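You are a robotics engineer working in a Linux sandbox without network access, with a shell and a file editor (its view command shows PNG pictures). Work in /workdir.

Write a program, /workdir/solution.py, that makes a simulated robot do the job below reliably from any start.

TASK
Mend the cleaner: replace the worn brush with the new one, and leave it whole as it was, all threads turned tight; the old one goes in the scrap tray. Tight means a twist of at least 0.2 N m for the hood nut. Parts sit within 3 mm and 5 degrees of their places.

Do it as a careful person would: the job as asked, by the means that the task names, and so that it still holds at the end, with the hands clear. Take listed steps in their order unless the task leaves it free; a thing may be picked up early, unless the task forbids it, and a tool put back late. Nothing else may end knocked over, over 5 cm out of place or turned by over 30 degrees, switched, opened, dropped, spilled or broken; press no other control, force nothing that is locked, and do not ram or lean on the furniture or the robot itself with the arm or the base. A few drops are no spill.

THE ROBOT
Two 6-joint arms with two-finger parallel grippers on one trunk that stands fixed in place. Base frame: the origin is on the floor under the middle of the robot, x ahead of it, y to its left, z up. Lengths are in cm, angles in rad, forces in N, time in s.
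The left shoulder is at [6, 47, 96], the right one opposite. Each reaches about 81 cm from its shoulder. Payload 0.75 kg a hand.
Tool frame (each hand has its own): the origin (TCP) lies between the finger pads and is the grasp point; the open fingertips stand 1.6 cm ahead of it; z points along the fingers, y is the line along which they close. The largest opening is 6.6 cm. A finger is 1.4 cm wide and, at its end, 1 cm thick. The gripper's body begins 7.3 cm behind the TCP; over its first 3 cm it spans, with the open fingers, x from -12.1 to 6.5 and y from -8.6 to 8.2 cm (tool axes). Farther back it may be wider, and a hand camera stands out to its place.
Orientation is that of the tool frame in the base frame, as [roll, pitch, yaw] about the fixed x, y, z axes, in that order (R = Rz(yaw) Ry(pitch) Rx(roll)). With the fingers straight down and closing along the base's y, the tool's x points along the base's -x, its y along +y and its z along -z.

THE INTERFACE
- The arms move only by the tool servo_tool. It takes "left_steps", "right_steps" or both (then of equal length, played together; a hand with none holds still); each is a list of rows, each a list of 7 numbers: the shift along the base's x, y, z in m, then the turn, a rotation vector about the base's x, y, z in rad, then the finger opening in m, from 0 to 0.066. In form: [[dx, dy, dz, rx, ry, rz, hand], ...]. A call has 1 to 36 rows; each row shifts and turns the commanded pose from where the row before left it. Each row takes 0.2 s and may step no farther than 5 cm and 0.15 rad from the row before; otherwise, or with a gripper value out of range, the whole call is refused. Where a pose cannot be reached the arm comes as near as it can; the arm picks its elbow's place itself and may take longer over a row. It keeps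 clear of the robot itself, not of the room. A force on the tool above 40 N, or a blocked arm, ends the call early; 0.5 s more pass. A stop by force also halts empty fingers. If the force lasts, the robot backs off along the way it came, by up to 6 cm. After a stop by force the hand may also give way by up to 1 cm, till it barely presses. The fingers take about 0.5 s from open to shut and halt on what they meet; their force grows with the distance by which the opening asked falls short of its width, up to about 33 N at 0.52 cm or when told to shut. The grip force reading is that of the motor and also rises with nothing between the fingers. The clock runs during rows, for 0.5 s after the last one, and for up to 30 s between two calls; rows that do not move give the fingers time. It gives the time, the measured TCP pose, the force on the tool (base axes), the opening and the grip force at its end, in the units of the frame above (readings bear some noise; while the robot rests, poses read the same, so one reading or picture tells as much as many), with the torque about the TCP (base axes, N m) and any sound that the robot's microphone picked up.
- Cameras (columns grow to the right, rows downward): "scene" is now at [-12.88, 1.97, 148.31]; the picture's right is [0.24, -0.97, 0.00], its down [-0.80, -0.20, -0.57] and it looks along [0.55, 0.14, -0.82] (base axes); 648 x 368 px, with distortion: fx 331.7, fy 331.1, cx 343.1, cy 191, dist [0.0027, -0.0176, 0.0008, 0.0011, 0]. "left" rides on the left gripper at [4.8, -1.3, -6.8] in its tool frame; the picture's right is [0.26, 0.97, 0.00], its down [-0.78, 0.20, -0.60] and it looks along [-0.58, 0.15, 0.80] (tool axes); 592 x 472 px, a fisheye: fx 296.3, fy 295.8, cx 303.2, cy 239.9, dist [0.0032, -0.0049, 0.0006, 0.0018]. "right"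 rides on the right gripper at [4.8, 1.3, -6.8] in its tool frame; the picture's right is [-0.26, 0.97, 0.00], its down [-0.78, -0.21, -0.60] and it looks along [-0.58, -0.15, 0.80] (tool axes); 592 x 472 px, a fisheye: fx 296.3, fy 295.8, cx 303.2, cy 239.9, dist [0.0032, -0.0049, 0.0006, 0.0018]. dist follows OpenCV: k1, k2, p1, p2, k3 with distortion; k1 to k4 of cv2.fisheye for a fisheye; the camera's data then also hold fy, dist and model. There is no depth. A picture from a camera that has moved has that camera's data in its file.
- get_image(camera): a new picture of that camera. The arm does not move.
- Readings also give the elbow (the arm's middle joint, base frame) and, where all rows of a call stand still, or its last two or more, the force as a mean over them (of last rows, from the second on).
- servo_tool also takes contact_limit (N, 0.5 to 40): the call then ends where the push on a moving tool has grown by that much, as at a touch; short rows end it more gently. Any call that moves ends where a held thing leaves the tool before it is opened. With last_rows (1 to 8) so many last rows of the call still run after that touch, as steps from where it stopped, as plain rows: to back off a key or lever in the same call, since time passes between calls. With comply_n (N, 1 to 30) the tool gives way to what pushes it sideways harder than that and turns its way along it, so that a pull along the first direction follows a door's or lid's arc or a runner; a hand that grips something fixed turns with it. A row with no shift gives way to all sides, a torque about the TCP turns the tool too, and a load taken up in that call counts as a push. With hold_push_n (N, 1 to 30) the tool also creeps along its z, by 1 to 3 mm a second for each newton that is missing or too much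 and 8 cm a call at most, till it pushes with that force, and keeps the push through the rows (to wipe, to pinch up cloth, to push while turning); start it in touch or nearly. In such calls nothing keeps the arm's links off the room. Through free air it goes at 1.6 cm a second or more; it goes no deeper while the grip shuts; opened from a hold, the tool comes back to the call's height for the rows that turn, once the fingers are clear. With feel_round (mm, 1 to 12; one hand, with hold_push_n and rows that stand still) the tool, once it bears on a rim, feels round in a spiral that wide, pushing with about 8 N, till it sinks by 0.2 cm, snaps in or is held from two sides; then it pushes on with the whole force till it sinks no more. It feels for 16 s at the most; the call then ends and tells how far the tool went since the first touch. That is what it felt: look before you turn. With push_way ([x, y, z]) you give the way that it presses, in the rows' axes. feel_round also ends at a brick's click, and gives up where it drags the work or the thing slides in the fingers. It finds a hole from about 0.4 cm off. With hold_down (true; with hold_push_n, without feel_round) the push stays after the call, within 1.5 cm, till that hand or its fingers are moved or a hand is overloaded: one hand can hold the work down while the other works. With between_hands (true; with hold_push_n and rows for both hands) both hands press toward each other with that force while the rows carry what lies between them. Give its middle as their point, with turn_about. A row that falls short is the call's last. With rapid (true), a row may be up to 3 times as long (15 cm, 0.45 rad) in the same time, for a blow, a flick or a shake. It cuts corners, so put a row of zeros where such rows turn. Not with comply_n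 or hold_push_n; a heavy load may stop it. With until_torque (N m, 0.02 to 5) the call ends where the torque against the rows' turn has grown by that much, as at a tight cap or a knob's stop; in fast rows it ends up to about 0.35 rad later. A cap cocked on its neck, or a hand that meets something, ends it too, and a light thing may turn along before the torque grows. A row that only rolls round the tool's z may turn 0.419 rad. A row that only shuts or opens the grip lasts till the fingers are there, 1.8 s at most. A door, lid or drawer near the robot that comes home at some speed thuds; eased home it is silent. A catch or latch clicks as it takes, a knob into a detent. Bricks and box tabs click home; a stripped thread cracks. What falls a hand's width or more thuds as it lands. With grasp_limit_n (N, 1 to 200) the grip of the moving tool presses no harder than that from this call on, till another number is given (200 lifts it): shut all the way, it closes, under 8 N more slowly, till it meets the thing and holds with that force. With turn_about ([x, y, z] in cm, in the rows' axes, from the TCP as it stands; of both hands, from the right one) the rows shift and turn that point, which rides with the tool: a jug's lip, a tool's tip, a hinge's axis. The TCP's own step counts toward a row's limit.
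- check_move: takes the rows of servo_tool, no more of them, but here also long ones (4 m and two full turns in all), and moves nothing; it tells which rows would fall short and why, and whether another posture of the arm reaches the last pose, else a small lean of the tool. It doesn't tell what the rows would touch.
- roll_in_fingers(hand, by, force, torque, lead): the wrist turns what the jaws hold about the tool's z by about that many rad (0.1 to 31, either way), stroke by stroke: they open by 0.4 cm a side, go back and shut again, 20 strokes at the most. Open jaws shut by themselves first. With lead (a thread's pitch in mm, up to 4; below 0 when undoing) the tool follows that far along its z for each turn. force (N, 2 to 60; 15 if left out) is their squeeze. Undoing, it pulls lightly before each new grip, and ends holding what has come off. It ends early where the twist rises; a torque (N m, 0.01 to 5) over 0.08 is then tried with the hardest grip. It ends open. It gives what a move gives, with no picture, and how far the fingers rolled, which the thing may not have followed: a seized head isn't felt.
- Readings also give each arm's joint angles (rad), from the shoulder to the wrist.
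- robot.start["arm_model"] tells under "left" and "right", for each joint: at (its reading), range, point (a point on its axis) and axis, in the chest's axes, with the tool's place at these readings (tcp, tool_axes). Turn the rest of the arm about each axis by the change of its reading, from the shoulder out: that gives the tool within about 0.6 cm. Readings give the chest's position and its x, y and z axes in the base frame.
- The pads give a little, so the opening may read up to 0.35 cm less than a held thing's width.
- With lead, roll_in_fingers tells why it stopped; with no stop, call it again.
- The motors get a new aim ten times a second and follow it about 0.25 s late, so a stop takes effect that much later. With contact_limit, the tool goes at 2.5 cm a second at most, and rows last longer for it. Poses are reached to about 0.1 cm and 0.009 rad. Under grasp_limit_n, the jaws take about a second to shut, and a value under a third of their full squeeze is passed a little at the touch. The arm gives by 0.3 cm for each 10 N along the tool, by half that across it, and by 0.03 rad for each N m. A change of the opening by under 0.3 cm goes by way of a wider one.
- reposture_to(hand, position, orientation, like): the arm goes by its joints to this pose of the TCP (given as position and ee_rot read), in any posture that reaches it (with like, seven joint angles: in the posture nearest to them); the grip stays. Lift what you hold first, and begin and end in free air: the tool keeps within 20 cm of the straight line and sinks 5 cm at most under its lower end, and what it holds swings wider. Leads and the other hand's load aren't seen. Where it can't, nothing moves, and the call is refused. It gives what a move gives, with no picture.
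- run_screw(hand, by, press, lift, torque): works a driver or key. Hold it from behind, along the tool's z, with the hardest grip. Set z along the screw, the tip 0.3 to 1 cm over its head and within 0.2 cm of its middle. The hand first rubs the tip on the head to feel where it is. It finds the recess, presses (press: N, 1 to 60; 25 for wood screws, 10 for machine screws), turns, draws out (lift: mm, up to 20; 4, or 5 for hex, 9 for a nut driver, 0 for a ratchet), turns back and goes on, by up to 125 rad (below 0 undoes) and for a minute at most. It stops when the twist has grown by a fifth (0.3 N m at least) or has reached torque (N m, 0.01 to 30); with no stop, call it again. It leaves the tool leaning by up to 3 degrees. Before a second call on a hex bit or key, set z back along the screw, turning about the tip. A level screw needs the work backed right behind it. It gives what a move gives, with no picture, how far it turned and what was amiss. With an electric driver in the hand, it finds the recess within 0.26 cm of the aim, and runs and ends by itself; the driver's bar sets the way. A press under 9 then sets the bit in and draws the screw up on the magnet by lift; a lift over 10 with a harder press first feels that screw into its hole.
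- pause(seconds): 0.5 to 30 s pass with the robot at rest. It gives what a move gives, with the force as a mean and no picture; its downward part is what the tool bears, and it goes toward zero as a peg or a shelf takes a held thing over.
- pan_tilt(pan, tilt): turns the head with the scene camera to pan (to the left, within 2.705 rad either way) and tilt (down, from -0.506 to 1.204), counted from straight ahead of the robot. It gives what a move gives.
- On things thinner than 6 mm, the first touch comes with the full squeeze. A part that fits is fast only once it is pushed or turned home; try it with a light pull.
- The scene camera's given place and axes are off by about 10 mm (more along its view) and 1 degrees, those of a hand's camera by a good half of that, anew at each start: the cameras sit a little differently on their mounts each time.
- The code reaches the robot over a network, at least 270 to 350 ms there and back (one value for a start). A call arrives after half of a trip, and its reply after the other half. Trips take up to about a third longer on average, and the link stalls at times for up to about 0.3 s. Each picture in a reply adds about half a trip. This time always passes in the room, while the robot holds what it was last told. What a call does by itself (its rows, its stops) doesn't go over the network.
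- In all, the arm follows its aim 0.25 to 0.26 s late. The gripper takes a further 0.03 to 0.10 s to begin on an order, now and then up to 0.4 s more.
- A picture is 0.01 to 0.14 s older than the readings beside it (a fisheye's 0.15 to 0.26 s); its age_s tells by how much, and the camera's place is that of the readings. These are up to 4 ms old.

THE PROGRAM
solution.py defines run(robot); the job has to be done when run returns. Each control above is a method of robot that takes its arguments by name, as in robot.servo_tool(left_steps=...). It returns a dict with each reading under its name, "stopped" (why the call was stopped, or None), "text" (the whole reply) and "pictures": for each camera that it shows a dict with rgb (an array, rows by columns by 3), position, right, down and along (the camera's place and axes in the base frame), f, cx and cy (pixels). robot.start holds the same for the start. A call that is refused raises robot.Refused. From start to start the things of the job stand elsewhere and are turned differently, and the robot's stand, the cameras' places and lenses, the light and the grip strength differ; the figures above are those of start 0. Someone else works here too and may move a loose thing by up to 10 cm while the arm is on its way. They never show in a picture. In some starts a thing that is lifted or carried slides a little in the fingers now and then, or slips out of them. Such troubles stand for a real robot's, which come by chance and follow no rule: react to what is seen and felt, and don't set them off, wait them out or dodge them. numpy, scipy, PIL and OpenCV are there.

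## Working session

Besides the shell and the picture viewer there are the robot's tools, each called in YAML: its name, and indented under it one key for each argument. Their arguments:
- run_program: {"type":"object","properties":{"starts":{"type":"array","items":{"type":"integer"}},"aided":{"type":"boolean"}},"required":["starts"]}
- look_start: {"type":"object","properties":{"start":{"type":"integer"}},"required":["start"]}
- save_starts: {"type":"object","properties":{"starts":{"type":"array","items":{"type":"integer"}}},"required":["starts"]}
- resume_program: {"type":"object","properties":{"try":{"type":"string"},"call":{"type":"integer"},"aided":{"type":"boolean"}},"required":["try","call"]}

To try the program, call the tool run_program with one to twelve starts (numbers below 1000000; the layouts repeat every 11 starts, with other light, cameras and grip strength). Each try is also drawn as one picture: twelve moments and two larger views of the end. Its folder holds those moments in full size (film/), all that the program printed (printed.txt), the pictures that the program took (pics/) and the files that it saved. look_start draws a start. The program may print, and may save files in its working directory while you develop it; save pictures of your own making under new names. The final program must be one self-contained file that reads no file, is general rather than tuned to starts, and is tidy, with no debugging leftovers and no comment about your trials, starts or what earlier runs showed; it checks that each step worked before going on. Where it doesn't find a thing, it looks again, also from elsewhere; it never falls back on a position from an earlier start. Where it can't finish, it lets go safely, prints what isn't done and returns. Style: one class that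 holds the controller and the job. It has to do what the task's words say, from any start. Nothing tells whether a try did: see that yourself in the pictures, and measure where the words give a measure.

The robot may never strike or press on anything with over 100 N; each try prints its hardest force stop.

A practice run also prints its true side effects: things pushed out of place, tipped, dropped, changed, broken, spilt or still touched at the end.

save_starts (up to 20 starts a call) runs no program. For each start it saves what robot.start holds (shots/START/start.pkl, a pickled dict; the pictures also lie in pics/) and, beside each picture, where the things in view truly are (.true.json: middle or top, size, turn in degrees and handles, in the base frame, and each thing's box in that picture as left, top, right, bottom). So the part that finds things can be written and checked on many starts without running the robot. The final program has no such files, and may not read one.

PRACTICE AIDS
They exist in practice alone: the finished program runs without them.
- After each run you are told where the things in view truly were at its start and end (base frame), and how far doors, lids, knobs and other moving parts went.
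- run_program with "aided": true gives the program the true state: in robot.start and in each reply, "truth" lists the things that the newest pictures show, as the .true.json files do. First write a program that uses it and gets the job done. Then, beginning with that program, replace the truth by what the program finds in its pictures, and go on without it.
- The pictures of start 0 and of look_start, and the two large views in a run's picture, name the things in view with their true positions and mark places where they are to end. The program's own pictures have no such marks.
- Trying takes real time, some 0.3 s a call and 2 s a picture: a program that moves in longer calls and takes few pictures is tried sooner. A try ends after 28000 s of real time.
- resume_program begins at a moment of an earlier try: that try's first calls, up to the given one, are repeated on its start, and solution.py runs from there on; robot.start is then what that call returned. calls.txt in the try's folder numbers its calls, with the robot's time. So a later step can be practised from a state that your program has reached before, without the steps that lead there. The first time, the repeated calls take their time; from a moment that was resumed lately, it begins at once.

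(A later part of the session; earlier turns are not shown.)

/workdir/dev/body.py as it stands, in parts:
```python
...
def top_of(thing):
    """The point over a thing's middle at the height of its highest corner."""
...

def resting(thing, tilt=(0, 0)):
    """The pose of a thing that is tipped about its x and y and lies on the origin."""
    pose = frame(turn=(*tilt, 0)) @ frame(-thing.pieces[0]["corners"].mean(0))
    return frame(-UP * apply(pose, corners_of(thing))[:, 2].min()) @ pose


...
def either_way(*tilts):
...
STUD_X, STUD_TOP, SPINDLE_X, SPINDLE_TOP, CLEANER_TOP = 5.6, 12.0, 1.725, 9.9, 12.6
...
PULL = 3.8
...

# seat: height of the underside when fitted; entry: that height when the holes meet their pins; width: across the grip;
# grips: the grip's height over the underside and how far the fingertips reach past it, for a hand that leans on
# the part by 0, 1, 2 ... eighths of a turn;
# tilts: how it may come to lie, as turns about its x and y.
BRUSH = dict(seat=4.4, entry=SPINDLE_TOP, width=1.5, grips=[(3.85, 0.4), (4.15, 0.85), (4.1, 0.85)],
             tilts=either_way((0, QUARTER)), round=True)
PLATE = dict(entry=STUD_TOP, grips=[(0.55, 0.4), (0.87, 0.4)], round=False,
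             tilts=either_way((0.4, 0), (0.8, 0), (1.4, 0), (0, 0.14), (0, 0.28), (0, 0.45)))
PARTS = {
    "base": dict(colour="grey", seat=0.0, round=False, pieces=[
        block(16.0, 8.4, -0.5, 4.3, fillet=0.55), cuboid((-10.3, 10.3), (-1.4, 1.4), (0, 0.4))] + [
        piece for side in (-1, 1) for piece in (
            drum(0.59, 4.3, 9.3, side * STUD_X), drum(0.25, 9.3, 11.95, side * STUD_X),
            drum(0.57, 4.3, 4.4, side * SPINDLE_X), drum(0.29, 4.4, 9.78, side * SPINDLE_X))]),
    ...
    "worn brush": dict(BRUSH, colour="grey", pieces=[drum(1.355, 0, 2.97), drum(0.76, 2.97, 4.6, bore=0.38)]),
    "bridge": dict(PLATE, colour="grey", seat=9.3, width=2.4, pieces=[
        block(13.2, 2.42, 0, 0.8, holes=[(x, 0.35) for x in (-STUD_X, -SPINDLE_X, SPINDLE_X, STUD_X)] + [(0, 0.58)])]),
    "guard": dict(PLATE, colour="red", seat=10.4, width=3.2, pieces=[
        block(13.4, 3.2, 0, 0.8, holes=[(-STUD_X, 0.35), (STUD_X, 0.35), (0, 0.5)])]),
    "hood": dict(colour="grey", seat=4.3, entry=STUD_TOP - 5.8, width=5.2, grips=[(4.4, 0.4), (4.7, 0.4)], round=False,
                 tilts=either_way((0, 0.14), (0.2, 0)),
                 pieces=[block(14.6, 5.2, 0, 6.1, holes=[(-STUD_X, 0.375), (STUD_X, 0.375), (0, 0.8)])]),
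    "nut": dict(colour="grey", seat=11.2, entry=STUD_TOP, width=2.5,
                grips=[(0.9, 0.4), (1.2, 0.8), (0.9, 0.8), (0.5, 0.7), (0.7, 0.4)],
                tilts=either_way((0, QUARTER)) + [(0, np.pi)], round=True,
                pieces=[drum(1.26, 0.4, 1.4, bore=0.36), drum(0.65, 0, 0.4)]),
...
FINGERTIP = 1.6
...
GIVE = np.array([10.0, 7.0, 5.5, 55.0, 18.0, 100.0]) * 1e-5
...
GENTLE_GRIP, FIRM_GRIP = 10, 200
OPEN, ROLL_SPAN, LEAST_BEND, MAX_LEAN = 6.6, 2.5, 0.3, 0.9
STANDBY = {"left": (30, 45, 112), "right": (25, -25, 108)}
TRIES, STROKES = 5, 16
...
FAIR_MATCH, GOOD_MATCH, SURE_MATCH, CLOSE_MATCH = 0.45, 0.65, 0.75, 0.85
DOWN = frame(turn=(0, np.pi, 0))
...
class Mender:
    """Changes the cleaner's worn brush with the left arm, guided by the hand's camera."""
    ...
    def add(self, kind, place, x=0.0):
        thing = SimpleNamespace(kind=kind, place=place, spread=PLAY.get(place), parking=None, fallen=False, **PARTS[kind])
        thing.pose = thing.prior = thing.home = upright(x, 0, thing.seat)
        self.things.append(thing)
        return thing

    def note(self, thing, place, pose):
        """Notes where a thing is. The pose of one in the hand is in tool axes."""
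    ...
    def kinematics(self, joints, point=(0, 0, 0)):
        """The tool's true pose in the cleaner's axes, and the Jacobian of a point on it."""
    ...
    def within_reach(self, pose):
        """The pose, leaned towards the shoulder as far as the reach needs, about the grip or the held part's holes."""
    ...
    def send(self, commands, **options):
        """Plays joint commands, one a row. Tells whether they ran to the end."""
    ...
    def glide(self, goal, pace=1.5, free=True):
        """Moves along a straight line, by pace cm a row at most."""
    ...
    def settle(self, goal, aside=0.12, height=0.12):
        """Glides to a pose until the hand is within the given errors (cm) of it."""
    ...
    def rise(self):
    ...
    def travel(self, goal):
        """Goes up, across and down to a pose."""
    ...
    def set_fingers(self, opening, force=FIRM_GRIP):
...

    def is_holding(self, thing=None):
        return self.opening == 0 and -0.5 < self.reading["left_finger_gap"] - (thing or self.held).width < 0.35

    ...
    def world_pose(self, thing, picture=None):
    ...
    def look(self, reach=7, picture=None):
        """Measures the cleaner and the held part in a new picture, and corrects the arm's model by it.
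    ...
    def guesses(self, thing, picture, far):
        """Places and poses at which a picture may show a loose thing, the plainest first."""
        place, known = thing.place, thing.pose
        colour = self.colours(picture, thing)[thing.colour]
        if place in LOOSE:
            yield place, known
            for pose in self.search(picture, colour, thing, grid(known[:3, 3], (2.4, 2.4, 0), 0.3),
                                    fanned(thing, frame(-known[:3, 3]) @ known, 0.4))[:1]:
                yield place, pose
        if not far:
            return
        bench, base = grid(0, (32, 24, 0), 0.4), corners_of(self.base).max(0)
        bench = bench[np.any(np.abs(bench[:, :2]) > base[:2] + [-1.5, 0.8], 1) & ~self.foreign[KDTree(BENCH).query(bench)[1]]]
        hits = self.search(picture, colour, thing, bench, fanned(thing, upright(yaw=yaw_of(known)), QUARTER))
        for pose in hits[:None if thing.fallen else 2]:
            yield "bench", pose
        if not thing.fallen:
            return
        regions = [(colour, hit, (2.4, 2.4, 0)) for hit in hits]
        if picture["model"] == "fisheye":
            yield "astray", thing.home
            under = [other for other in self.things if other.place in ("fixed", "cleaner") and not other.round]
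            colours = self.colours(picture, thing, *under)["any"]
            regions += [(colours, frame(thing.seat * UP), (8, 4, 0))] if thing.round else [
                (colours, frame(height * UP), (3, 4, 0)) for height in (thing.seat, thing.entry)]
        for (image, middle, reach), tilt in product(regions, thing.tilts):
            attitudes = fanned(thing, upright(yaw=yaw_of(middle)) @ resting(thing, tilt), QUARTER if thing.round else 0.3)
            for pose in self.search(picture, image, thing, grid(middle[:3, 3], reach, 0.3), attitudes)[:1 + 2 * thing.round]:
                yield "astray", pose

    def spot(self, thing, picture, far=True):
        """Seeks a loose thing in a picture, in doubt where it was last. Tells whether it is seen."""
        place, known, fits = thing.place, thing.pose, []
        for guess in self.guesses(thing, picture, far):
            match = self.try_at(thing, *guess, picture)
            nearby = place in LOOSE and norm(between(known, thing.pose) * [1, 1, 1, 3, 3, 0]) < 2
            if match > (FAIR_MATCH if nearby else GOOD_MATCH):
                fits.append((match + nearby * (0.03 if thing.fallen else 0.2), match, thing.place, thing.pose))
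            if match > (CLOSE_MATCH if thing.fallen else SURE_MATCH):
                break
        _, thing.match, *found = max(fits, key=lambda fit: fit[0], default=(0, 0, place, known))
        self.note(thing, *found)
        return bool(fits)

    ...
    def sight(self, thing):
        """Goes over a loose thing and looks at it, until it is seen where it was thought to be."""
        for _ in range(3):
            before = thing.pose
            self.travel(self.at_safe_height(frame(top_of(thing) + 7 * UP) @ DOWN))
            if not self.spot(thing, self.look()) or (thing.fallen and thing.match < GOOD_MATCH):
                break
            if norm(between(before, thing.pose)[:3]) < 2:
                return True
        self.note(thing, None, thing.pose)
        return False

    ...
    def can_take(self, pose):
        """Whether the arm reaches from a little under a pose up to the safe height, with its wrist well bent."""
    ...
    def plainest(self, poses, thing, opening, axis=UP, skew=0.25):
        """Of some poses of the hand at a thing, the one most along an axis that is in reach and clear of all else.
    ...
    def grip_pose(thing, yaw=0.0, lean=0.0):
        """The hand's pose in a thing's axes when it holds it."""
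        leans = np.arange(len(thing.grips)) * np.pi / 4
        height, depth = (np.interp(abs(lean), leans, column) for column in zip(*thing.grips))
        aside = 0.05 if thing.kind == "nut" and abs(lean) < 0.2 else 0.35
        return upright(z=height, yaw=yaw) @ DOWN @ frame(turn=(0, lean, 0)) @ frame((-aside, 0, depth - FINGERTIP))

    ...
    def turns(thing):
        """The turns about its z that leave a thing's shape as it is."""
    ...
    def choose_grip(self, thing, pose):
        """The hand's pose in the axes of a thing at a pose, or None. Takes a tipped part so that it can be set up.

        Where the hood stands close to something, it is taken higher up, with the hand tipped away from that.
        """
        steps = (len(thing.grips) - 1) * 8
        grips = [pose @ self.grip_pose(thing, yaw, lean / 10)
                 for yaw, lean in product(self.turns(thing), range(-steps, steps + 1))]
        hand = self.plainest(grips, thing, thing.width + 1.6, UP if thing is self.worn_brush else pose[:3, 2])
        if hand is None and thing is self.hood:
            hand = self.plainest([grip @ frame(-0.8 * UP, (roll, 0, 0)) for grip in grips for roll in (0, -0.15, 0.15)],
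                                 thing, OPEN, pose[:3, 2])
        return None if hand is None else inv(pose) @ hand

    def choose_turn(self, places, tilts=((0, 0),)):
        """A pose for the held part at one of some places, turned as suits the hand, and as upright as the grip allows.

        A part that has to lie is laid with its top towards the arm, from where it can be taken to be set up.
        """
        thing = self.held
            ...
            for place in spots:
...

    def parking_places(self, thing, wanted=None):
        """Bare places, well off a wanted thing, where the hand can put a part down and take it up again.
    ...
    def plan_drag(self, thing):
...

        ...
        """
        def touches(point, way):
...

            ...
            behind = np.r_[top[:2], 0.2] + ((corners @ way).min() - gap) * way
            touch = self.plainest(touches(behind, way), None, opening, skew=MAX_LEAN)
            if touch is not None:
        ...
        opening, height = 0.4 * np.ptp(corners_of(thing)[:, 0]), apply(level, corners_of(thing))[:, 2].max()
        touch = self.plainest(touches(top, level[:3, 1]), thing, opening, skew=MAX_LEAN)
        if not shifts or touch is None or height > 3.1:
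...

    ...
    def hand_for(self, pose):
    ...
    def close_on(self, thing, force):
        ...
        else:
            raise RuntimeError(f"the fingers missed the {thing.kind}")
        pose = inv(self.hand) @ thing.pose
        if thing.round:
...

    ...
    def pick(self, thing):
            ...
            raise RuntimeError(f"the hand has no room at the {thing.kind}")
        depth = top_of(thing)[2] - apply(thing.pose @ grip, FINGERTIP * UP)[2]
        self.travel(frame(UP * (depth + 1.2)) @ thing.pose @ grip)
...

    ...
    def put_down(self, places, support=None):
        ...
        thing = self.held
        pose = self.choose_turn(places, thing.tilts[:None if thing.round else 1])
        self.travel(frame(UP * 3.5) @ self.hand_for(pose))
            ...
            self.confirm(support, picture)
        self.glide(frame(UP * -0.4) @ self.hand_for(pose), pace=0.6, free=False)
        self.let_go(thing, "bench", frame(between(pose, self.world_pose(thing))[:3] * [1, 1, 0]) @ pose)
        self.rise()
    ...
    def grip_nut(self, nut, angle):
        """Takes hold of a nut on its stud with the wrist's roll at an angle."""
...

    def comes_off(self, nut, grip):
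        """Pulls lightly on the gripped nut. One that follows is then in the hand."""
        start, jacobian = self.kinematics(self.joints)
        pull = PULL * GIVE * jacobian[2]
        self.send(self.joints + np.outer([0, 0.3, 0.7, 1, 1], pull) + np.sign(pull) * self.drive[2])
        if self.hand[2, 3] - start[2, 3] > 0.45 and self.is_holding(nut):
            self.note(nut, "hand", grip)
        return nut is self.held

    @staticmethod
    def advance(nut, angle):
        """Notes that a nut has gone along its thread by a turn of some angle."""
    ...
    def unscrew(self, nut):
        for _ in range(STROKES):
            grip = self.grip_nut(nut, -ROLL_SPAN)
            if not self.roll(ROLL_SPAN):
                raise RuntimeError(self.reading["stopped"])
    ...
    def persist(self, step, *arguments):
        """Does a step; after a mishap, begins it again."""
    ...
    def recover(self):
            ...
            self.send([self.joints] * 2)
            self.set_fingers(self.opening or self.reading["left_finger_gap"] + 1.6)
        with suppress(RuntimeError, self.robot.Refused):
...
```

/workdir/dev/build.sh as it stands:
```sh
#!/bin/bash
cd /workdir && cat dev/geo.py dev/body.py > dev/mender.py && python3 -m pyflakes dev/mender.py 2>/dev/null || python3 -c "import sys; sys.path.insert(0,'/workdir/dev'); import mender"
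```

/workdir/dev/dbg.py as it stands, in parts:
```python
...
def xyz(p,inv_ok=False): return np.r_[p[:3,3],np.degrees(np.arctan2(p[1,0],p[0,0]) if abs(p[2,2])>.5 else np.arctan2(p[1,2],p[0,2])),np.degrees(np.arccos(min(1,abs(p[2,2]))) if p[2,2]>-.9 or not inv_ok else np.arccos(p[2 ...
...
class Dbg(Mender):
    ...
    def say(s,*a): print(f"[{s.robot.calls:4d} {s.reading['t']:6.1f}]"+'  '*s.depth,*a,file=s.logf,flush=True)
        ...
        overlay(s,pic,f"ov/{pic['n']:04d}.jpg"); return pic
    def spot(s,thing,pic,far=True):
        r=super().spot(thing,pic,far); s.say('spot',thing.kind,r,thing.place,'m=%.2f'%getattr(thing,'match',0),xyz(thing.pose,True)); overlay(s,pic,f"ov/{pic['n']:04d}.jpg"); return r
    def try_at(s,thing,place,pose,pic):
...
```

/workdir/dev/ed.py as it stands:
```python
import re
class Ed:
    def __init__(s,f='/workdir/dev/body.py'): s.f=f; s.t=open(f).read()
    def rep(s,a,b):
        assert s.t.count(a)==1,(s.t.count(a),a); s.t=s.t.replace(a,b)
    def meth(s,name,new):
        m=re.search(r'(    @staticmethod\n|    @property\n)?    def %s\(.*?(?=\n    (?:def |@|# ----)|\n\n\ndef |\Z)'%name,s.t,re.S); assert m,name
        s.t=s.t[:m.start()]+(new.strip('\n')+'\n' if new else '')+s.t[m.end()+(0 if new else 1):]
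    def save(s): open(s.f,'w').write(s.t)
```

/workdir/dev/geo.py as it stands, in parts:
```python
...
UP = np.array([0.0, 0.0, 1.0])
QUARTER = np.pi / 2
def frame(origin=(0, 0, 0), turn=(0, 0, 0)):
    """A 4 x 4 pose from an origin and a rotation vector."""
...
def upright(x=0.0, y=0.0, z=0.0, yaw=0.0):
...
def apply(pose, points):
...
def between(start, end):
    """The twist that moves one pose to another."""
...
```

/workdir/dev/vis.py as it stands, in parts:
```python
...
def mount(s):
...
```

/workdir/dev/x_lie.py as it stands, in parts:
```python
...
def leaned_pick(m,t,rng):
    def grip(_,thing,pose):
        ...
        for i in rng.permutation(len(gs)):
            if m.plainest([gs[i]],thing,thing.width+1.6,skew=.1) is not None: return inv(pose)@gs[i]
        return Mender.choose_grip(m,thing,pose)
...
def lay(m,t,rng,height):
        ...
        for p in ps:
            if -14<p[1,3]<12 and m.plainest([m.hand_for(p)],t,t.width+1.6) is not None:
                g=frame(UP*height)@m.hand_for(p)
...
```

```bash
cd /workdir; cat > /tmp/e2.py <<'EOF'
import sys,re; sys.path.insert(0,'/workdir/dev')
from ed import Ed
e=Ed()
a=e.t.index("# seat: height of the underside"); b=e.t.index("PARTS = {")
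e.t=e.t[:a]+'''# seat: height of the underside when fitted; entry: that height when the holes meet their pins;
# grips: for some leans of the hand on the part (rad), the grip's height, the fingertips' reach past it, and its width;
# tilts: how it may come to lie, as turns about its x and y.
BRUSH = dict(seat=4.4, entry=SPINDLE_TOP, round=True, tilts=either_way((0, QUARTER)),
             grips=[(0, 3.85, 0.4, 1.5), (0.5, 4.05, 0.4, 1.5), (0.6, 1.9, 0.8, 2.85), (1.6, 1.7, 0.8, 2.85)])
PLATE = dict(entry=STUD_TOP, round=False, tilts=either_way((0.4, 0), (0.8, 0), (1.4, 0), (0, 0.14), (0, 0.28), (0, 0.45)))
'''+e.t[b:]
e.rep('''seat=9.3, width=2.4, pieces=[''','''seat=9.3, grips=[(0, 0.55, 0.4, 2.4), (0.8, 0.87, 0.4, 2.4)], pieces=[''')
e.rep('''seat=10.4, width=3.2, pieces=[''','''seat=10.4, grips=[(0, 0.55, 0.4, 3.2), (0.8, 0.87, 0.4, 3.2)], pieces=[''')
e.rep('''width=5.2, grips=[(4.4, 0.4), (4.7, 0.4)], round=False,
                 tilts=either_way((0, 0.14), (0.2, 0)),''','''round=False, tilts=either_way((0, 0.14), (0.2, 0)),
                 grips=[(0, 4.4, 0.4, 5.2), (0.8, 4.7, 0.4, 5.2)],''')
e.rep('''width=2.5,
                grips=[(0.9, 0.4), (1.2, 0.8), (0.9, 0.8), (0.5, 0.7), (0.7, 0.4)],
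                tilts=either_way((0, QUARTER)) + [(0, np.pi)], round=True,''','''round=True, tilts=either_way((0, QUARTER)) + [(0, np.pi)],
                grips=[(0, 0.9, 0.4, 2.5), (0.8, 1.2, 0.7, 2.5), (1.6, 0.9, 0.8, 2.5), (2.4, 0.5, 0.6, 2.5),
                       (3.1, 0.7, 0.4, 2.5)],''')
e.rep('''def resting(thing''','''def hold_of(thing, lean):
    """The grip's height, the fingertips' reach past it and its width, for a hand that leans on a thing."""
    leans, *columns = zip(*thing.grips)
    return [np.interp(abs(lean), leans, column) for column in columns]


def resting(thing''')
e.rep('''        thing.pose = thing.prior = thing.home = upright(x, 0, thing.seat)
''','''        thing.pose = thing.prior = thing.home = upright(x, 0, thing.seat)
        thing.width = hold_of(thing, 0)[2] if "grips" in PARTS[kind] else None
''')
e.rep('''        leans = np.arange(len(thing.grips)) * np.pi / 4
        height, depth = (np.interp(abs(lean), leans, column) for column in zip(*thing.grips))
''','''        height, depth, _ = hold_of(thing, lean)
''')
e.meth('plainest','''    def plainest(self, poses, openings, ignore, axis=UP, skew=0.25):
        """Of some poses of the hand, the one most along an axis that is in reach and clear of all things but one.

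        The reach may lean the hand by up to skew more. None if there is no such pose.
        """
        options, cramped, obstacles = [], [], self.obstacles(ignore)
        for pose, opening in zip(poses, np.broadcast_to(openings, len(poses))):
            reached = self.within_reach(pose)
            forced, slant = np.arccos(np.clip([reached[:3, 2], -axis] @ pose[:3, 2], -1, 1))
            if forced < skew and -pose[2, 2] > np.cos(MAX_LEAN):
                options.append((5 * forced + slant + 0.05 * norm(between(DOWN, pose)[3:]), pose, reached, opening))
        for _, pose, reached, opening in sorted(options, key=lambda option: option[0]):
            room = self.room(reached, opening, obstacles)
            if room > 0.1 and self.can_take(pose):
                if room > 0.55:
                    return pose
                cramped.append((room, pose))
        return max(cramped, key=lambda option: option[0], default=(0, None))[1]
''')
e.rep('''        steps = (len(thing.grips) - 1) * 8
        grips = [pose @ self.grip_pose(thing, yaw, lean / 10)
                 for yaw, lean in product(self.turns(thing), range(-steps, steps + 1))]
        hand = self.plainest(grips, thing, thing.width + 1.6, UP if thing is self.worn_brush else pose[:3, 2])
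''','''        steps = round(10 * thing.grips[-1][0])
        choices = list(product(self.turns(thing), np.arange(-steps, steps + 1) / 10))
        grips = [pose @ self.grip_pose(thing, yaw, lean) for yaw, lean in choices]
        openings = [hold_of(thing, lean)[2] + CLEARANCE for _, lean in choices]
        hand = self.plainest(grips, openings, thing, UP if thing is self.worn_brush else pose[:3, 2])
''')
e.rep("                                 thing, OPEN, pose[:3, 2])","                                 OPEN, thing, pose[:3, 2])")
e.rep("self.plainest(touches(behind, way), None, opening, skew","self.plainest(touches(behind, way), opening, None, skew")
e.rep("self.plainest(touches(top, level[:3, 1]), thing, opening, skew","self.plainest(touches(top, level[:3, 1]), opening, thing, skew")
e.meth('choose_turn','''    def choose_turn(self, places, tilts=((0, 0),), support=None):
        """A pose for the held part at one of some places, turned as suits the hand, and as upright as the grip allows.

        A part that has to lie is laid with its top towards the arm, from where it can be taken to be set up.
        The fingertips may meet the bench a little before the part does.
        """
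        thing, spare = self.held, frame(0.7 * UP)
        for tilt, spots in zip(tilts, tee(places, len(tilts))):
            for place in spots:
                poses = [place @ upright(yaw=yaw) @ resting(thing, tilt) for yaw in self.turns(thing)]
                hands = [spare @ self.hand_for(pose) for pose in poses if abs(pose[2, 2]) > 0.5 or pose[1, 2] > 0.3]
                hand = self.plainest(hands, thing.width + CLEARANCE, support, skew=MAX_LEAN)
                if hand is not None:
                    return inv(spare) @ hand @ thing.pose
        raise RuntimeError(f"the hand has no room to put the {thing.kind} down")
''')
e.rep("thing.tilts[:None if thing.round else 1])","thing.tilts[:None if thing.round else 1], support)")
e.rep('''        self.glide(frame(UP * -0.4) @ self.hand_for(pose), pace=0.6, free=False)
''','''        hand = self.hand_for(pose)
        tips = apply(hand, [(x, 0, FINGERTIP) for x in (-0.1, 0.9)])[:, 2].min()
        self.glide(frame(-UP * min(0.4, tips + 0.3)) @ hand, pace=0.6, free=False)
''')
e.t=e.t.replace("width + 1.6","width + CLEARANCE").replace('"left_finger_gap"] + 1.6','"left_finger_gap"] + CLEARANCE')
e.rep("OPEN, ROLL_SPAN, LEAST_BEND, MAX_LEAN = 6.6, 2.5, 0.3, 0.9","OPEN, CLEARANCE = 6.6, 1.6\nROLL_SPAN, LEAST_BEND, MAX_LEAN = 2.5, 0.3, 0.9")
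e.rep('''    def is_holding(self''','''    def open_for(self, thing):
        if self.opening != min(thing.width + CLEARANCE, OPEN):
            self.set_fingers(thing.width + CLEARANCE)

    def is_holding(self''')
e.rep('''        if self.opening != nut.width + CLEARANCE:
            self.set_fingers(nut.width + CLEARANCE)
''','''        self.open_for(nut)
''')
e.rep('''        self.set_fingers(thing.width + CLEARANCE)
        self.note(thing, place, pose)''','''        self.open_for(thing)
        self.note(thing, place, pose)''')
e.rep('''            self.set_fingers(thing.width + CLEARANCE)
            if thing.place != "cleaner":''','''            self.open_for(thing)
            if thing.place != "cleaner":''')
e.rep('''        depth = top_of(thing)[2] - apply''','''        thing.width = hold_of(thing, np.arctan2(norm(grip[:2, 2]), -grip[2, 2]))[2].round(2)
        self.open_for(thing)
        depth = top_of(thing)[2] - apply''')
e.rep('''    def spot(self, thing, picture, far=True):
        """Seeks a loose thing in a picture, in doubt where it was last. Tells whether it is seen."""''','''    def spot(self, thing, picture, far=True, favour=0.2):
        """Seeks a loose thing in a picture, with some favour for where it was last. Tells whether it is seen."""''')
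e.rep("nearby * (0.03 if thing.fallen else 0.2), match","nearby * favour, match")
e.rep('''            if not self.spot(thing, self.look()) or (thing.fallen and thing.match < GOOD_MATCH):
''','''            seen = self.spot(thing, self.look(), favour=0.03 if thing.fallen else 0.2)
            if not seen or (thing.fallen and thing.match < GOOD_MATCH):
''')
e.rep('''        else:
            raise RuntimeError(f"the fingers missed the {thing.kind}")''','''        else:
            if self.reading["left_finger_gap"] < 1:
                self.note(thing, None, thing.pose)
                thing.fallen = True
            raise RuntimeError(f"the fingers missed the {thing.kind}")''')
e.meth('comes_off','''    def comes_off(self, nut, grip):
        """Pulls lightly on the gripped nut, then eases the pull. One that follows, at once or late, is in the hand."""
        start, jacobian = self.kinematics(self.joints)
        pull = PULL * GIVE * jacobian[2]
        for commands in (self.joints + np.outer([0, 0.3, 0.7, 1, 1], pull) + np.sign(pull) * self.drive[2], [self.joints] * 2):
            self.send(commands)
            if self.hand[2, 3] - start[2, 3] > 0.45 and self.is_holding(nut):
                self.note(nut, "hand", grip)
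                return True
        return False
''')
e.rep('''        for _ in range(STROKES):
            self.grip_nut(nut, ROLL_SPAN)
''','''        for _ in range(STROKES if nut.place == "cleaner" else 0):
            self.grip_nut(nut, ROLL_SPAN)
''')
e.save()
d=Ed('/workdir/dev/dbg.py'); d.rep("def spot(s,thing,pic,far=True):\n        r=super().spot(thing,pic,far)","def spot(s,thing,pic,*a,**k):\n        r=super().spot(thing,pic,*a,**k)"); d.save()
x=Ed('/workdir/dev/x_lie.py'); x.rep("m.plainest([gs[i]],thing,thing.width+1.6,skew=.1)","m.plainest([gs[i]],4.4,thing,skew=.1)"); x.rep("m.plainest([m.hand_for(p)],t,t.width+1.6)","m.plainest([frame(UP*.7)@m.hand_for(p)],t.width+1.6,t)"); x.save()
EOF
python3 /tmp/e2.py && dev/build.sh; grep -n "plainest(" dev/*.py | grep -v "body_v\|mender\|body.py"; cat dev/t_park.py | head -40
```

```text
dev/x_lie.py:6:            if m.plainest([gs[i]],4.4,thing,skew=.1) is not None: return inv(pose)@gs[i]
dev/x_lie.py:16:            if -14<p[1,3]<12 and m.plainest([frame(UP*.7)@m.hand_for(p)],t.width+1.6,t) is not None:
import os; os.environ['OMP_NUM_THREADS']='1'
import time
from plan import *
ims=[]
for r in sys.argv[1:]:
    fs=[f for f in sorted(glob.glob(f'/workdir/runs/{r}/ov/*.pkl'))[:20] if pickle.load(open(f,'rb'))['pic']['model']!='fisheye']
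    m,pic=load(fs[0]); m.free=np.zeros(len(BENCH),bool)
    pic['pose']=m.given_pose(pic); m.take_picture=lambda c:pic
    assert m.sight_cleaner_from_head(); free=m.free
    m,pic=load(fs[1]); m.free=free; m.travel=lambda g:0; m.take_picture=lambda c:pic
    for t in m.things: t.parking=None
    pic=m.scene_view()
    for t in (m.tray,m.new_brush): m.spot(t,pic) or print('not seen',t.kind)
    m.foreign=m.map_bench(pic); t0=time.time()
    for t in (m.hood,m.guard,m.bridge,*m.nuts): t.parking=next(m.parking_places(t),None)
    t1=time.time(); plans=[t.parking for t in m.things]
    for t in (*m.nuts,m.guard,m.hood,m.bridge):
        m.note(t,'hand',inv(m.grip_pose(t)))
        pl=islice(m.parking_places(t),0,200,5); pose=m.choose_turn(pl)
        m.note(t,'bench',pose); t.parking=None
    print(r,'%.1f %.1f'%(t1-t0,time.time()-t1),[xyz(t.pose)[[0,1]].round().tolist() for t in m.things[1:6]],'grips',[m.choose_grip(t,t.pose) is not None for t in (m.new_brush,m.bridge,m.hood,m.guard,*m.nuts)])
    for t,p in zip(m.things,plans): t.parking=p
    ims.append(draw(m,r))
mont(ims,3)
```

```bash
cd /workdir; cat > /tmp/e3.py <<'EOF'
import sys,re; sys.path.insert(0,'/workdir/dev')
from ed import Ed
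e=Ed()
e.rep('''        The fingertips may meet the bench a little before the part does.
''','')
e.rep("        thing, spare = self.held, frame(0.7 * UP)\n        for tilt","        thing = self.held\n        for tilt")
e.rep("hands = [spare @ self.hand_for","hands = [self.hand_for")
e.rep("return inv(spare) @ hand @ thing.pose","return hand @ thing.pose")
e.rep('''on the bench or on a support."""
        thing = self.held
        pose = self.choose_turn(places, thing.tilts[:None if thing.round else 1], support)
''','''on the bench or on a support. The fingertips may land first."""
        thing, lift = self.held, frame(0.7 * UP)
        tilts = thing.tilts if thing.round else thing.tilts[:1]
        pose = inv(lift) @ self.choose_turn((lift @ place for place in places), tilts, support)
''')
e.save()
EOF
python3 /tmp/e3.py && dev/build.sh; python3 dev/t_park.py $(cd runs; ls -d 029_*) 2>&1 | tail -14; cat > dev/x_lie.py <<'EOF'
from dbg import *
def leaned_pick(m,t,rng):
    def grip(_,thing,pose):
        gs=[pose@m.grip_pose(thing,yaw,l) for yaw in m.turns(thing) for l in (-.8,.8)]
        for i in rng.permutation(len(gs)):
            if m.plainest([gs[i]],4.4,thing,skew=.1) is not None: return inv(pose)@gs[i]
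        return Mender.choose_grip(m,thing,pose)
    Dbg.choose_grip=grip
    try: m.persist(m.pick,t)
    finally: del Dbg.choose_grip
def lay(m,t,rng,height):
    places=list(islice(m.parking_places(t),0,600,20))
    for i in rng.permutation(len(places)):
        ps=[places[i]@upright(yaw=y)@resting(t,(0,q)) for y in rng.uniform(0,2*np.pi,6) for q in (QUARTER,-QUARTER)]
        for p in ps:
            if -14<p[1,3]<12 and m.plainest([frame(UP*.7)@m.hand_for(p)],t.width+1.6,t) is not None:
                g=frame(UP*height)@m.hand_for(p)
                m.travel(frame(UP*3)@g); m.look(); m.settle(g,.2,.3); m.say('RELEASE',t.kind,xyz(m.world_pose(t)))
                m.set_fingers(t.width+1.6); m.note(t,None,m.world_pose(t)); m.rise(); return True
def go(m):
    steps=m.steps(); m.persist(*steps[0][1:])
    rng=np.random.default_rng(int(abs(m.mount[0,3]*1e6)))
    for name,h,act in (('brush',.4,m.park),('brush',5,m.park),('brush',3,m.scrap)):
        t={'nut':m.nuts[0],'brush':m.new_brush}[name]
        m.say('== scenario',name,h)
        try:
            leaned_pick(m,t,rng)
            if not lay(m,t,rng,h): m.say('SCEN none',name); m.persist(m.park,t); continue
        except RuntimeError as e:
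            m.say('SCEN setup failed',e); m.persist(m.recover)
        if act==m.scrap: m.worn_brush=t
        try:
            n=m.robot.calls; m.persist(m.bring,t,act); m.say('SCEN ok',name,m.robot.calls-n); print('scen ok',name,m.robot.calls-n)
        except RuntimeError as e:
            m.say('SCEN FAIL',name,e); print('scen FAIL',name,e); m.persist(m.recover)
            if m.held: break
    m.persist(m.withdraw)
EOF
cat solution.py
```

```text
029_start124 0.6 0.7 [[-8.0, 11.0], [15.0, 12.0], [18.0, 6.0], [3.0, 16.0], [-23.0, 6.0]] grips [True, True, True, True, True, True]
not seen brush
029_start125 0.6 0.7 [[6.0, 12.0], [20.0, 5.0], [-11.0, 15.0], [17.0, 11.0], [22.0, 11.0]] grips [True, True, True, True, True, True]
not seen brush
029_start126 0.5 0.6 [[-0.0, 10.0], [17.0, 14.0], [-12.0, 16.0], [16.0, 3.0], [21.0, 8.0]] grips [True, True, True, True, True, True]
029_start128 0.9 1.0 [[-7.0, 15.0], [17.0, 8.0], [18.0, 14.0], [-20.0, 13.0], [-22.0, 7.0]] grips [True, True, True, True, True, True]
029_start129 0.6 0.8 [[1.0, 10.0], [18.0, 9.0], [18.0, 15.0], [16.0, 3.0], [-17.0, 4.0]] grips [True, True, True, True, True, True]
029_start132 0.8 1.0 [[-0.0, 10.0], [18.0, 6.0], [-12.0, 16.0], [22.0, 13.0], [26.0, 12.0]] grips [True, True, True, True, True, True]
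not seen brush
029_start136 0.5 0.6 [[6.0, 13.0], [18.0, 6.0], [-11.0, 15.0], [17.0, 12.0], [22.0, 12.0]] grips [True, True, True, True, True, True]
not seen brush
029_start137 0.7 0.8 [[-0.0, 10.0], [17.0, 15.0], [-12.0, 16.0], [21.0, 8.0], [26.0, 9.0]] grips [True, True, True, True, True, True]
not seen brush
029_start138 1.0 1.0 [[-0.0, 10.0], [17.0, 13.0], [24.0, 2.0], [18.0, 2.0], [-19.0, -2.0]] grips [True, True, True, True, True, True]
import sys
sys.path.insert(0, '/workdir/dev')
from dbg import run
```

run_program:
  starts: [142,150,151,152,153,154,155,157,158,160,161,162]
  aided: true

```text
start 142: the program ran to its end; ended at 421 s after 139 calls; force stops 0; side effects: none; picture: runs/040_start142/film.png
truly, at the start (base frame, cm): new brush middle [56.3, 38.2, 76.3], turned 62.0 degrees; brush hood middle [55.5, 15.2, 81.3], turned -135.0 degrees; splash guard middle [55.5, 15.2, 84.8], turned -135.0 degrees; hood nut middle [59.5, 19.2, 85.9], turned -135.0 degrees; hood nut middle [51.5, 11.2, 85.9], turned -135.0 degrees; scrap top [44.3, 6.0, 74.6], turned -162.0 degrees; scrap tray middle [44.3, 6.0, 75.5], turned -162.0 degrees; leaflet middle [74.1, -4.8, 87.3], turned -144.0 degrees
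truly, at the end (base frame, cm): new brush middle [43.1, 4.0, 76.0], turned -104.0 degrees; bearing bridge middle [55.5, 15.2, 83.7], turned -135.0 degrees; brush hood middle [55.5, 15.2, 81.3], turned -135.0 degrees; splash guard middle [55.5, 15.2, 84.8], turned -135.0 degrees; hood nut middle [59.5, 19.2, 85.9], turned -135.0 degrees; hood nut middle [51.5, 11.2, 85.9], turned -135.0 degrees; scrap top [44.3, 6.0, 74.6], turned -162.0 degrees
scen ok brush 20
scen ok brush 22
scen ok brush 21
calls 139 t 420.6 real 530 cpu 80

start 150: the program ran to its end; ended at 600 s after 183 calls; force stops 0; side effects: none; picture: runs/040_start150/film.png
truly, at the start (base frame, cm): new brush middle [50.6, 28.8, 76.3], turned 52.0 degrees; brush hood middle [55.5, 15.2, 81.3], turned -135.0 degrees; splash guard middle [55.5, 15.2, 84.8], turned -135.0 degrees; hood nut middle [59.5, 19.2, 85.9], turned -135.0 degrees; hood nut middle [51.5, 11.2, 85.9], turned -135.0 degrees; scrap top [42.2, 9.4, 74.6], turned -134.0 degrees; scrap tray middle [42.2, 9.4, 75.5], turned -134.0 degrees
truly, at the end (base frame, cm): new brush middle [41.7, 9.2, 76.0], turned -77.0 degrees; brush hood middle [55.5, 15.2, 81.3], turned -135.0 degrees; splash guard middle [55.5, 15.2, 84.8], turned -135.0 degrees; hood nut middle [59.5, 19.2, 85.9], turned -135.0 degrees; hood nut middle [51.5, 11.2, 85.9], turned -135.0 degrees; scrap top [42.2, 9.4, 74.6], turned -134.0 degrees
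mishap the brush has moved
mishap the brush has moved
mishap the brush has moved
mishap the brush has moved
scen FAIL brush the brush has moved
mishap the hand has no room at the brush
mishap the hand has no room at the brush
mishap the hand has no room at the brush
mishap the hand has no room at the brush
scen ok brush 39
scen ok brush 25
calls 183 t 600.1 real 744 cpu 157

start 151: the program ran to its end; ended at 1738 s after 620 calls; force stops 0; side effects: bu brush1 is still touched; picture: runs/040_start151/film.png
truly, at the start (base frame, cm): new brush middle [38.0, 9.5, 76.3], turned -131.0 degrees; brush hood middle [52.0, 11.7, 81.3], turned -135.0 degrees; splash guard middle [52.0, 11.7, 84.8], turned -135.0 degrees; hood nut middle [55.9, 15.6, 85.9], turned -135.0 degrees; hood nut middle [48.0, 7.7, 85.9], turned -135.0 degrees; scrap top [52.9, -0.6, 74.4], turned 110.0 degrees; scrap tray middle [52.9, -0.6, 75.2], turned 110.0 degrees; leaflet middle [71.1, -11.3, 87.3], turned -131.0 degrees
truly, at the end (base frame, cm): new brush middle [37.1, 10.0, 90.0], turned -74.0 degrees; brush hood middle [52.0, 11.7, 81.3], turned -135.0 degrees; splash guard middle [52.0, 11.7, 84.8], turned -135.0 degrees; hood nut middle [55.9, 15.6, 85.9], turned -135.0 degrees; scrap top [52.9, -0.6, 74.4], turned 110.0 degrees; scrap tray middle [52.9, -0.6, 75.2], turned 110.0 degrees; leaflet middle [71.1, -11.3, 87.3], turned -131.0 degrees; hold-down bar middle [73.2, 32.9, 74.6], turned -46.0 degrees
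scen ok brush 20
scen ok brush 20
mishap the hand has no room to put the brush down
mishap the hand has no room to put the brush down
mishap the hand has no room to put the brush down
mishap the hand has no room to put the brush down
scen FAIL brush the hand has no room to put the brush down
mishap the brush couldn't be stood up
mishap the brush couldn't be stood up
mishap the brush couldn't be stood up
mishap the brush couldn't be stood up
FAILED at step 0 RuntimeError(RuntimeError("the brush couldn't be stood up"))
calls 620 t 1737.5 real 1617 cpu 419

start 152: the program ran to its end; ended at 457 s after 152 calls; force stops 0; side effects: none; picture: runs/040_start152/film.png
truly, at the start (base frame, cm): new brush middle [59.3, 38.0, 76.3], turned -85.0 degrees; brush hood middle [52.0, 18.7, 81.3], turned -135.0 degrees; splash guard middle [52.0, 18.7, 84.8], turned -135.0 degrees; hood nut middle [55.9, 22.7, 85.9], turned -135.0 degrees; hood nut middle [48.0, 14.8, 85.9], turned -135.0 degrees; scrap top [34.3, 11.0, 74.4], turned -135.0 degrees; scrap tray middle [34.3, 11.0, 75.2], turned -135.0 degrees
truly, at the end (base frame, cm): new brush middle [33.4, 10.9, 75.8], turned 105.0 degrees; brush hood middle [52.0, 18.7, 81.3], turned -135.0 degrees; splash guard middle [52.0, 18.7, 84.8], turned -135.0 degrees; hood nut middle [55.9, 22.7, 85.9], turned -135.0 degrees; hood nut middle [48.0, 14.8, 85.9], turned -135.0 degrees; scrap top [34.3, 10.9, 74.4], turned -135.0 degrees
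mishap the brush left the fingers
scen ok brush 20
scen ok brush 22
scen ok brush 22
calls 152 t 456.5 real 609 cpu 105

start 153: the program ran to its end; ended at 452 s after 152 calls; force stops 0; side effects: none; picture: runs/040_start153/film.png
truly, at the start (base frame, cm): new brush middle [56.2, 38.2, 76.3], turned 62.0 degrees; brush hood middle [55.5, 15.2, 81.3], turned -135.0 degrees; splash guard middle [55.5, 15.2, 84.8], turned -135.0 degrees; hood nut middle [59.5, 19.2, 85.9], turned -135.0 degrees; hood nut middle [51.5, 11.3, 85.9], turned -135.0 degrees; scrap top [44.3, 6.0, 74.6], turned -162.0 degrees; scrap tray middle [44.3, 6.0, 75.5], turned -162.0 degrees
truly, at the end (base frame, cm): new brush middle [43.7, 5.4, 76.1], turned -74.0 degrees; brush hood middle [55.5, 15.2, 81.3], turned -135.0 degrees; splash guard middle [55.5, 15.2, 84.8], turned -135.0 degrees; hood nut middle [59.5, 19.2, 85.9], turned -135.0 degrees; hood nut middle [51.5, 11.3, 85.9], turned -135.0 degrees; scrap top [44.3, 6.0, 74.6], turned -162.0 degrees
scen ok brush 27
scen ok brush 25
scen ok brush 26
calls 152 t 451.5 real 600 cpu 94

start 154: the program ran to its end; ended at 422 s after 139 calls; force stops 0; side effects: none; picture: runs/040_start154/film.png
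truly, at the start (base frame, cm): new brush middle [52.4, 38.8, 76.3], turned 24.0 degrees; brush hood middle [52.0, 18.7, 81.3], turned -135.0 degrees; splash guard middle [52.0, 18.7, 84.8], turned -135.0 degrees; hood nut middle [55.9, 22.7, 85.9], turned -135.0 degrees; hood nut middle [48.0, 14.8, 85.9], turned -135.0 degrees; scrap top [34.3, 11.0, 74.4], turned -135.0 degrees; scrap tray middle [34.3, 11.0, 75.2], turned -135.0 degrees; leaflet middle [69.9, 2.6, 87.3], turned -142.0 degrees
truly, at the end (base frame, cm): new brush middle [34.7, 11.8, 75.8], turned 165.0 degrees; brush hood middle [52.0, 18.7, 81.3], turned -135.0 degrees; splash guard middle [52.0, 18.7, 84.8], turned -135.0 degrees; hood nut middle [55.9, 22.7, 85.9], turned -135.0 degrees; hood nut middle [48.0, 14.8, 85.9], turned -135.0 degrees; scrap top [34.3, 10.9, 74.4], turned -135.0 degrees
scen ok brush 19
scen ok brush 20
scen ok brush 23
calls 139 t 421.6 real 549 cpu 76

start 155: the program ran to its end; ended at 559 s after 180 calls; force stops 0; side effects: none; picture: runs/040_start155/film.png
truly, at the start (base frame, cm): new brush middle [42.3, 15.6, 76.3], turned 54.0 degrees; brush hood middle [52.0, 11.7, 81.3], turned -135.0 degrees; splash guard middle [52.0, 11.7, 84.8], turned -135.0 degrees; hood nut middle [55.9, 15.6, 85.9], turned -135.0 degrees; hood nut middle [48.0, 7.7, 85.9], turned -135.0 degrees; scrap top [34.3, 3.9, 74.4], turned -135.0 degrees; scrap tray middle [34.3, 3.9, 75.2], turned -135.0 degrees
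truly, at the end (base frame, cm): new brush middle [33.8, 3.8, 75.8], turned 75.0 degrees; brush hood middle [52.0, 11.7, 81.3], turned -135.0 degrees; splash guard middle [52.0, 11.7, 84.8], turned -135.0 degrees; hood nut middle [55.9, 15.6, 85.9], turned -135.0 degrees; hood nut middle [48.0, 7.7, 85.9], turned -135.0 degrees; scrap top [34.3, 3.9, 74.4], turned -135.0 degrees; scrap tray middle [34.3, 3.9, 75.2], turned -135.0 degrees
mishap the brush has moved
mishap the brush has moved
mishap the brush has moved
scen ok brush 47
scen ok brush 24
scen ok brush 24
calls 180 t 558.8 real 653 cpu 112

start 157: the program ran to its end; ended at 428 s after 138 calls; force stops 0; side effects: none; picture: runs/040_start157/film.png
truly, at the start (base frame, cm): new brush middle [48.3, 27.8, 76.3], turned -99.0 degrees; brush hood middle [52.0, 18.7, 81.3], turned -135.0 degrees; splash guard middle [52.0, 18.7, 84.8], turned -135.0 degrees; hood nut middle [55.9, 22.7, 85.9], turned -135.0 degrees; hood nut middle [48.0, 14.8, 85.9], turned -135.0 degrees; scrap top [41.5, 9.4, 74.8], turned 154.0 degrees; scrap tray middle [41.5, 9.3, 75.6], turned 154.0 degrees
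truly, at the end (base frame, cm): new brush middle [41.4, 6.9, 76.1], turned -61.0 degrees; brush hood middle [52.0, 18.7, 81.3], turned -135.0 degrees; splash guard middle [52.0, 18.7, 84.8], turned -135.0 degrees; hood nut middle [55.9, 22.7, 85.9], turned -135.0 degrees; hood nut middle [48.0, 14.8, 85.9], turned -135.0 degrees; scrap top [41.5, 9.4, 74.8], turned 154.0 degrees
scen ok brush 20
scen ok brush 20
scen ok brush 24
calls 138 t 427.9 real 556 cpu 77

start 158: the program ran to its end; ended at 418 s after 142 calls; force stops 0; side effects: none; picture: runs/040_start158/film.png
truly, at the start (base frame, cm): new brush middle [41.1, 14.0, 76.3], turned 1.0 degrees; brush hood middle [52.0, 11.7, 81.3], turned -135.0 degrees; splash guard middle [52.0, 11.7, 84.8], turned -135.0 degrees; hood nut middle [55.9, 15.6, 85.9], turned -135.0 degrees; hood nut middle [48.0, 7.7, 85.9], turned -135.0 degrees; scrap top [34.3, 3.9, 74.4], turned -135.0 degrees; scrap tray middle [34.3, 3.9, 75.2], turned -135.0 degrees
truly, at the end (base frame, cm): new brush middle [34.7, 4.4, 75.8], turned -15.0 degrees; brush hood middle [52.0, 11.7, 81.3], turned -135.0 degrees; splash guard middle [52.0, 11.7, 84.8], turned -135.0 degrees; hood nut middle [55.9, 15.6, 85.9], turned -135.0 degrees; hood nut middle [48.0, 7.7, 85.9], turned -135.0 degrees; scrap top [34.3, 3.9, 74.4], turned -135.0 degrees; scrap tray middle [34.3, 3.9, 75.2], turned -135.0 degrees
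scen ok brush 20
scen ok brush 22
scen ok brush 23
calls 142 t 417.4 real 574 cpu 85

start 160: the program ran to its end; ended at 417 s after 139 calls; force stops 0; side effects: none; picture: runs/040_start160/film.png
truly, at the start (base frame, cm): new brush middle [53.6, 38.5, 76.3], turned 60.0 degrees; brush hood middle [48.4, 22.3, 81.3], turned -135.0 degrees; splash guard middle [48.4, 22.3, 84.8], turned -135.0 degrees; hood nut middle [52.4, 26.3, 85.9], turned -135.0 degrees; hood nut middle [44.5, 18.3, 85.9], turned -135.0 degrees; scrap top [30.8, 14.5, 74.4], turned -135.0 degrees; scrap tray middle [30.8, 14.5, 75.2], turned -135.0 degrees; leaflet middle [64.3, 4.1, 87.3], turned -125.0 degrees
truly, at the end (base frame, cm): new brush middle [30.3, 14.8, 75.9], turned -104.0 degrees; brush hood middle [48.4, 22.3, 81.3], turned -135.0 degrees; splash guard middle [48.4, 22.3, 84.8], turned -135.0 degrees; hood nut middle [52.4, 26.3, 85.9], turned -135.0 degrees; hood nut middle [44.5, 18.3, 85.9], turned -135.0 degrees; scrap top [30.8, 14.5, 74.4], turned -135.0 degrees
scen ok brush 20
scen ok brush 20
scen ok brush 24
calls 139 t 417.2 real 555 cpu 83

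start 161: the program ran to its end; ended at 450 s after 151 calls; force stops 0; side effects: none; picture: runs/040_start161/film.png
truly, at the start (base frame, cm): new brush middle [50.5, 28.9, 76.3], turned 52.0 degrees; brush hood middle [55.5, 15.2, 81.3], turned -135.0 degrees; splash guard middle [55.5, 15.2, 84.8], turned -135.0 degrees; hood nut middle [59.5, 19.2, 85.9], turned -135.0 degrees; hood nut middle [51.5, 11.3, 85.9], turned -135.0 degrees; scrap top [42.2, 9.4, 74.6], turned -134.0 degrees; scrap tray middle [42.2, 9.5, 75.5], turned -134.0 degrees
truly, at the end (base frame, cm): new brush middle [41.1, 12.1, 75.9], turned 113.0 degrees; brush hood middle [55.5, 15.2, 81.3], turned -135.0 degrees; splash guard middle [55.5, 15.2, 84.8], turned -135.0 degrees; hood nut middle [59.5, 19.2, 85.9], turned -135.0 degrees; hood nut middle [51.5, 11.3, 85.9], turned -135.0 degrees; scrap top [42.2, 9.4, 74.6], turned -134.0 degrees
scen ok brush 25
scen ok brush 23
scen ok brush 26
calls 151 t 449.8 real 566 cpu 88

start 162: the program ran to its end; ended at 1717 s after 640 calls; force stops 0; side effects: bu brush1 is still touched; picture: runs/040_start162/film.png
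truly, at the start (base frame, cm): new brush middle [38.0, 9.5, 76.3], turned -131.0 degrees; brush hood middle [52.0, 11.7, 81.3], turned -135.0 degrees; splash guard middle [52.0, 11.7, 84.8], turned -135.0 degrees; hood nut middle [55.9, 15.6, 85.9], turned -135.0 degrees; hood nut middle [48.0, 7.7, 85.9], turned -135.0 degrees; scrap top [52.9, -0.6, 74.4], turned 110.0 degrees; scrap tray middle [52.9, -0.6, 75.2], turned 110.0 degrees; leaflet middle [71.1, -11.3, 87.3], turned -131.0 degrees
truly, at the end (base frame, cm): new brush middle [37.2, 10.0, 90.1], turned 105.0 degrees; brush hood middle [52.0, 11.7, 81.3], turned -135.0 degrees; splash guard middle [52.0, 11.7, 84.8], turned -135.0 degrees; hood nut middle [55.9, 15.6, 85.9], turned -135.0 degrees; scrap top [52.9, -0.6, 74.4], turned 110.0 degrees; scrap tray middle [52.9, -0.6, 75.2], turned 110.0 degrees; leaflet middle [71.1, -11.3, 87.3], turned -131.0 degrees; hold-down bar middle [73.2, 32.9, 74.6], turned -46.0 degrees
scen ok brush 20
scen ok brush 20
mishap the hand has no room to put the brush down
mishap the hand has no room to put the brush down
mishap the hand has no room to put the brush down
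mishap the hand has no room to put the brush down
scen FAIL brush the hand has no room to put the brush down
mishap the brush couldn't be stood up
mishap the brush couldn't be stood up
mishap the brush couldn't be stood up
mishap the brush couldn't be stood up
FAILED at step 0 RuntimeError(RuntimeError("the brush couldn't be stood up"))
calls 640 t 1716.7 real 1572 cpu 362
```

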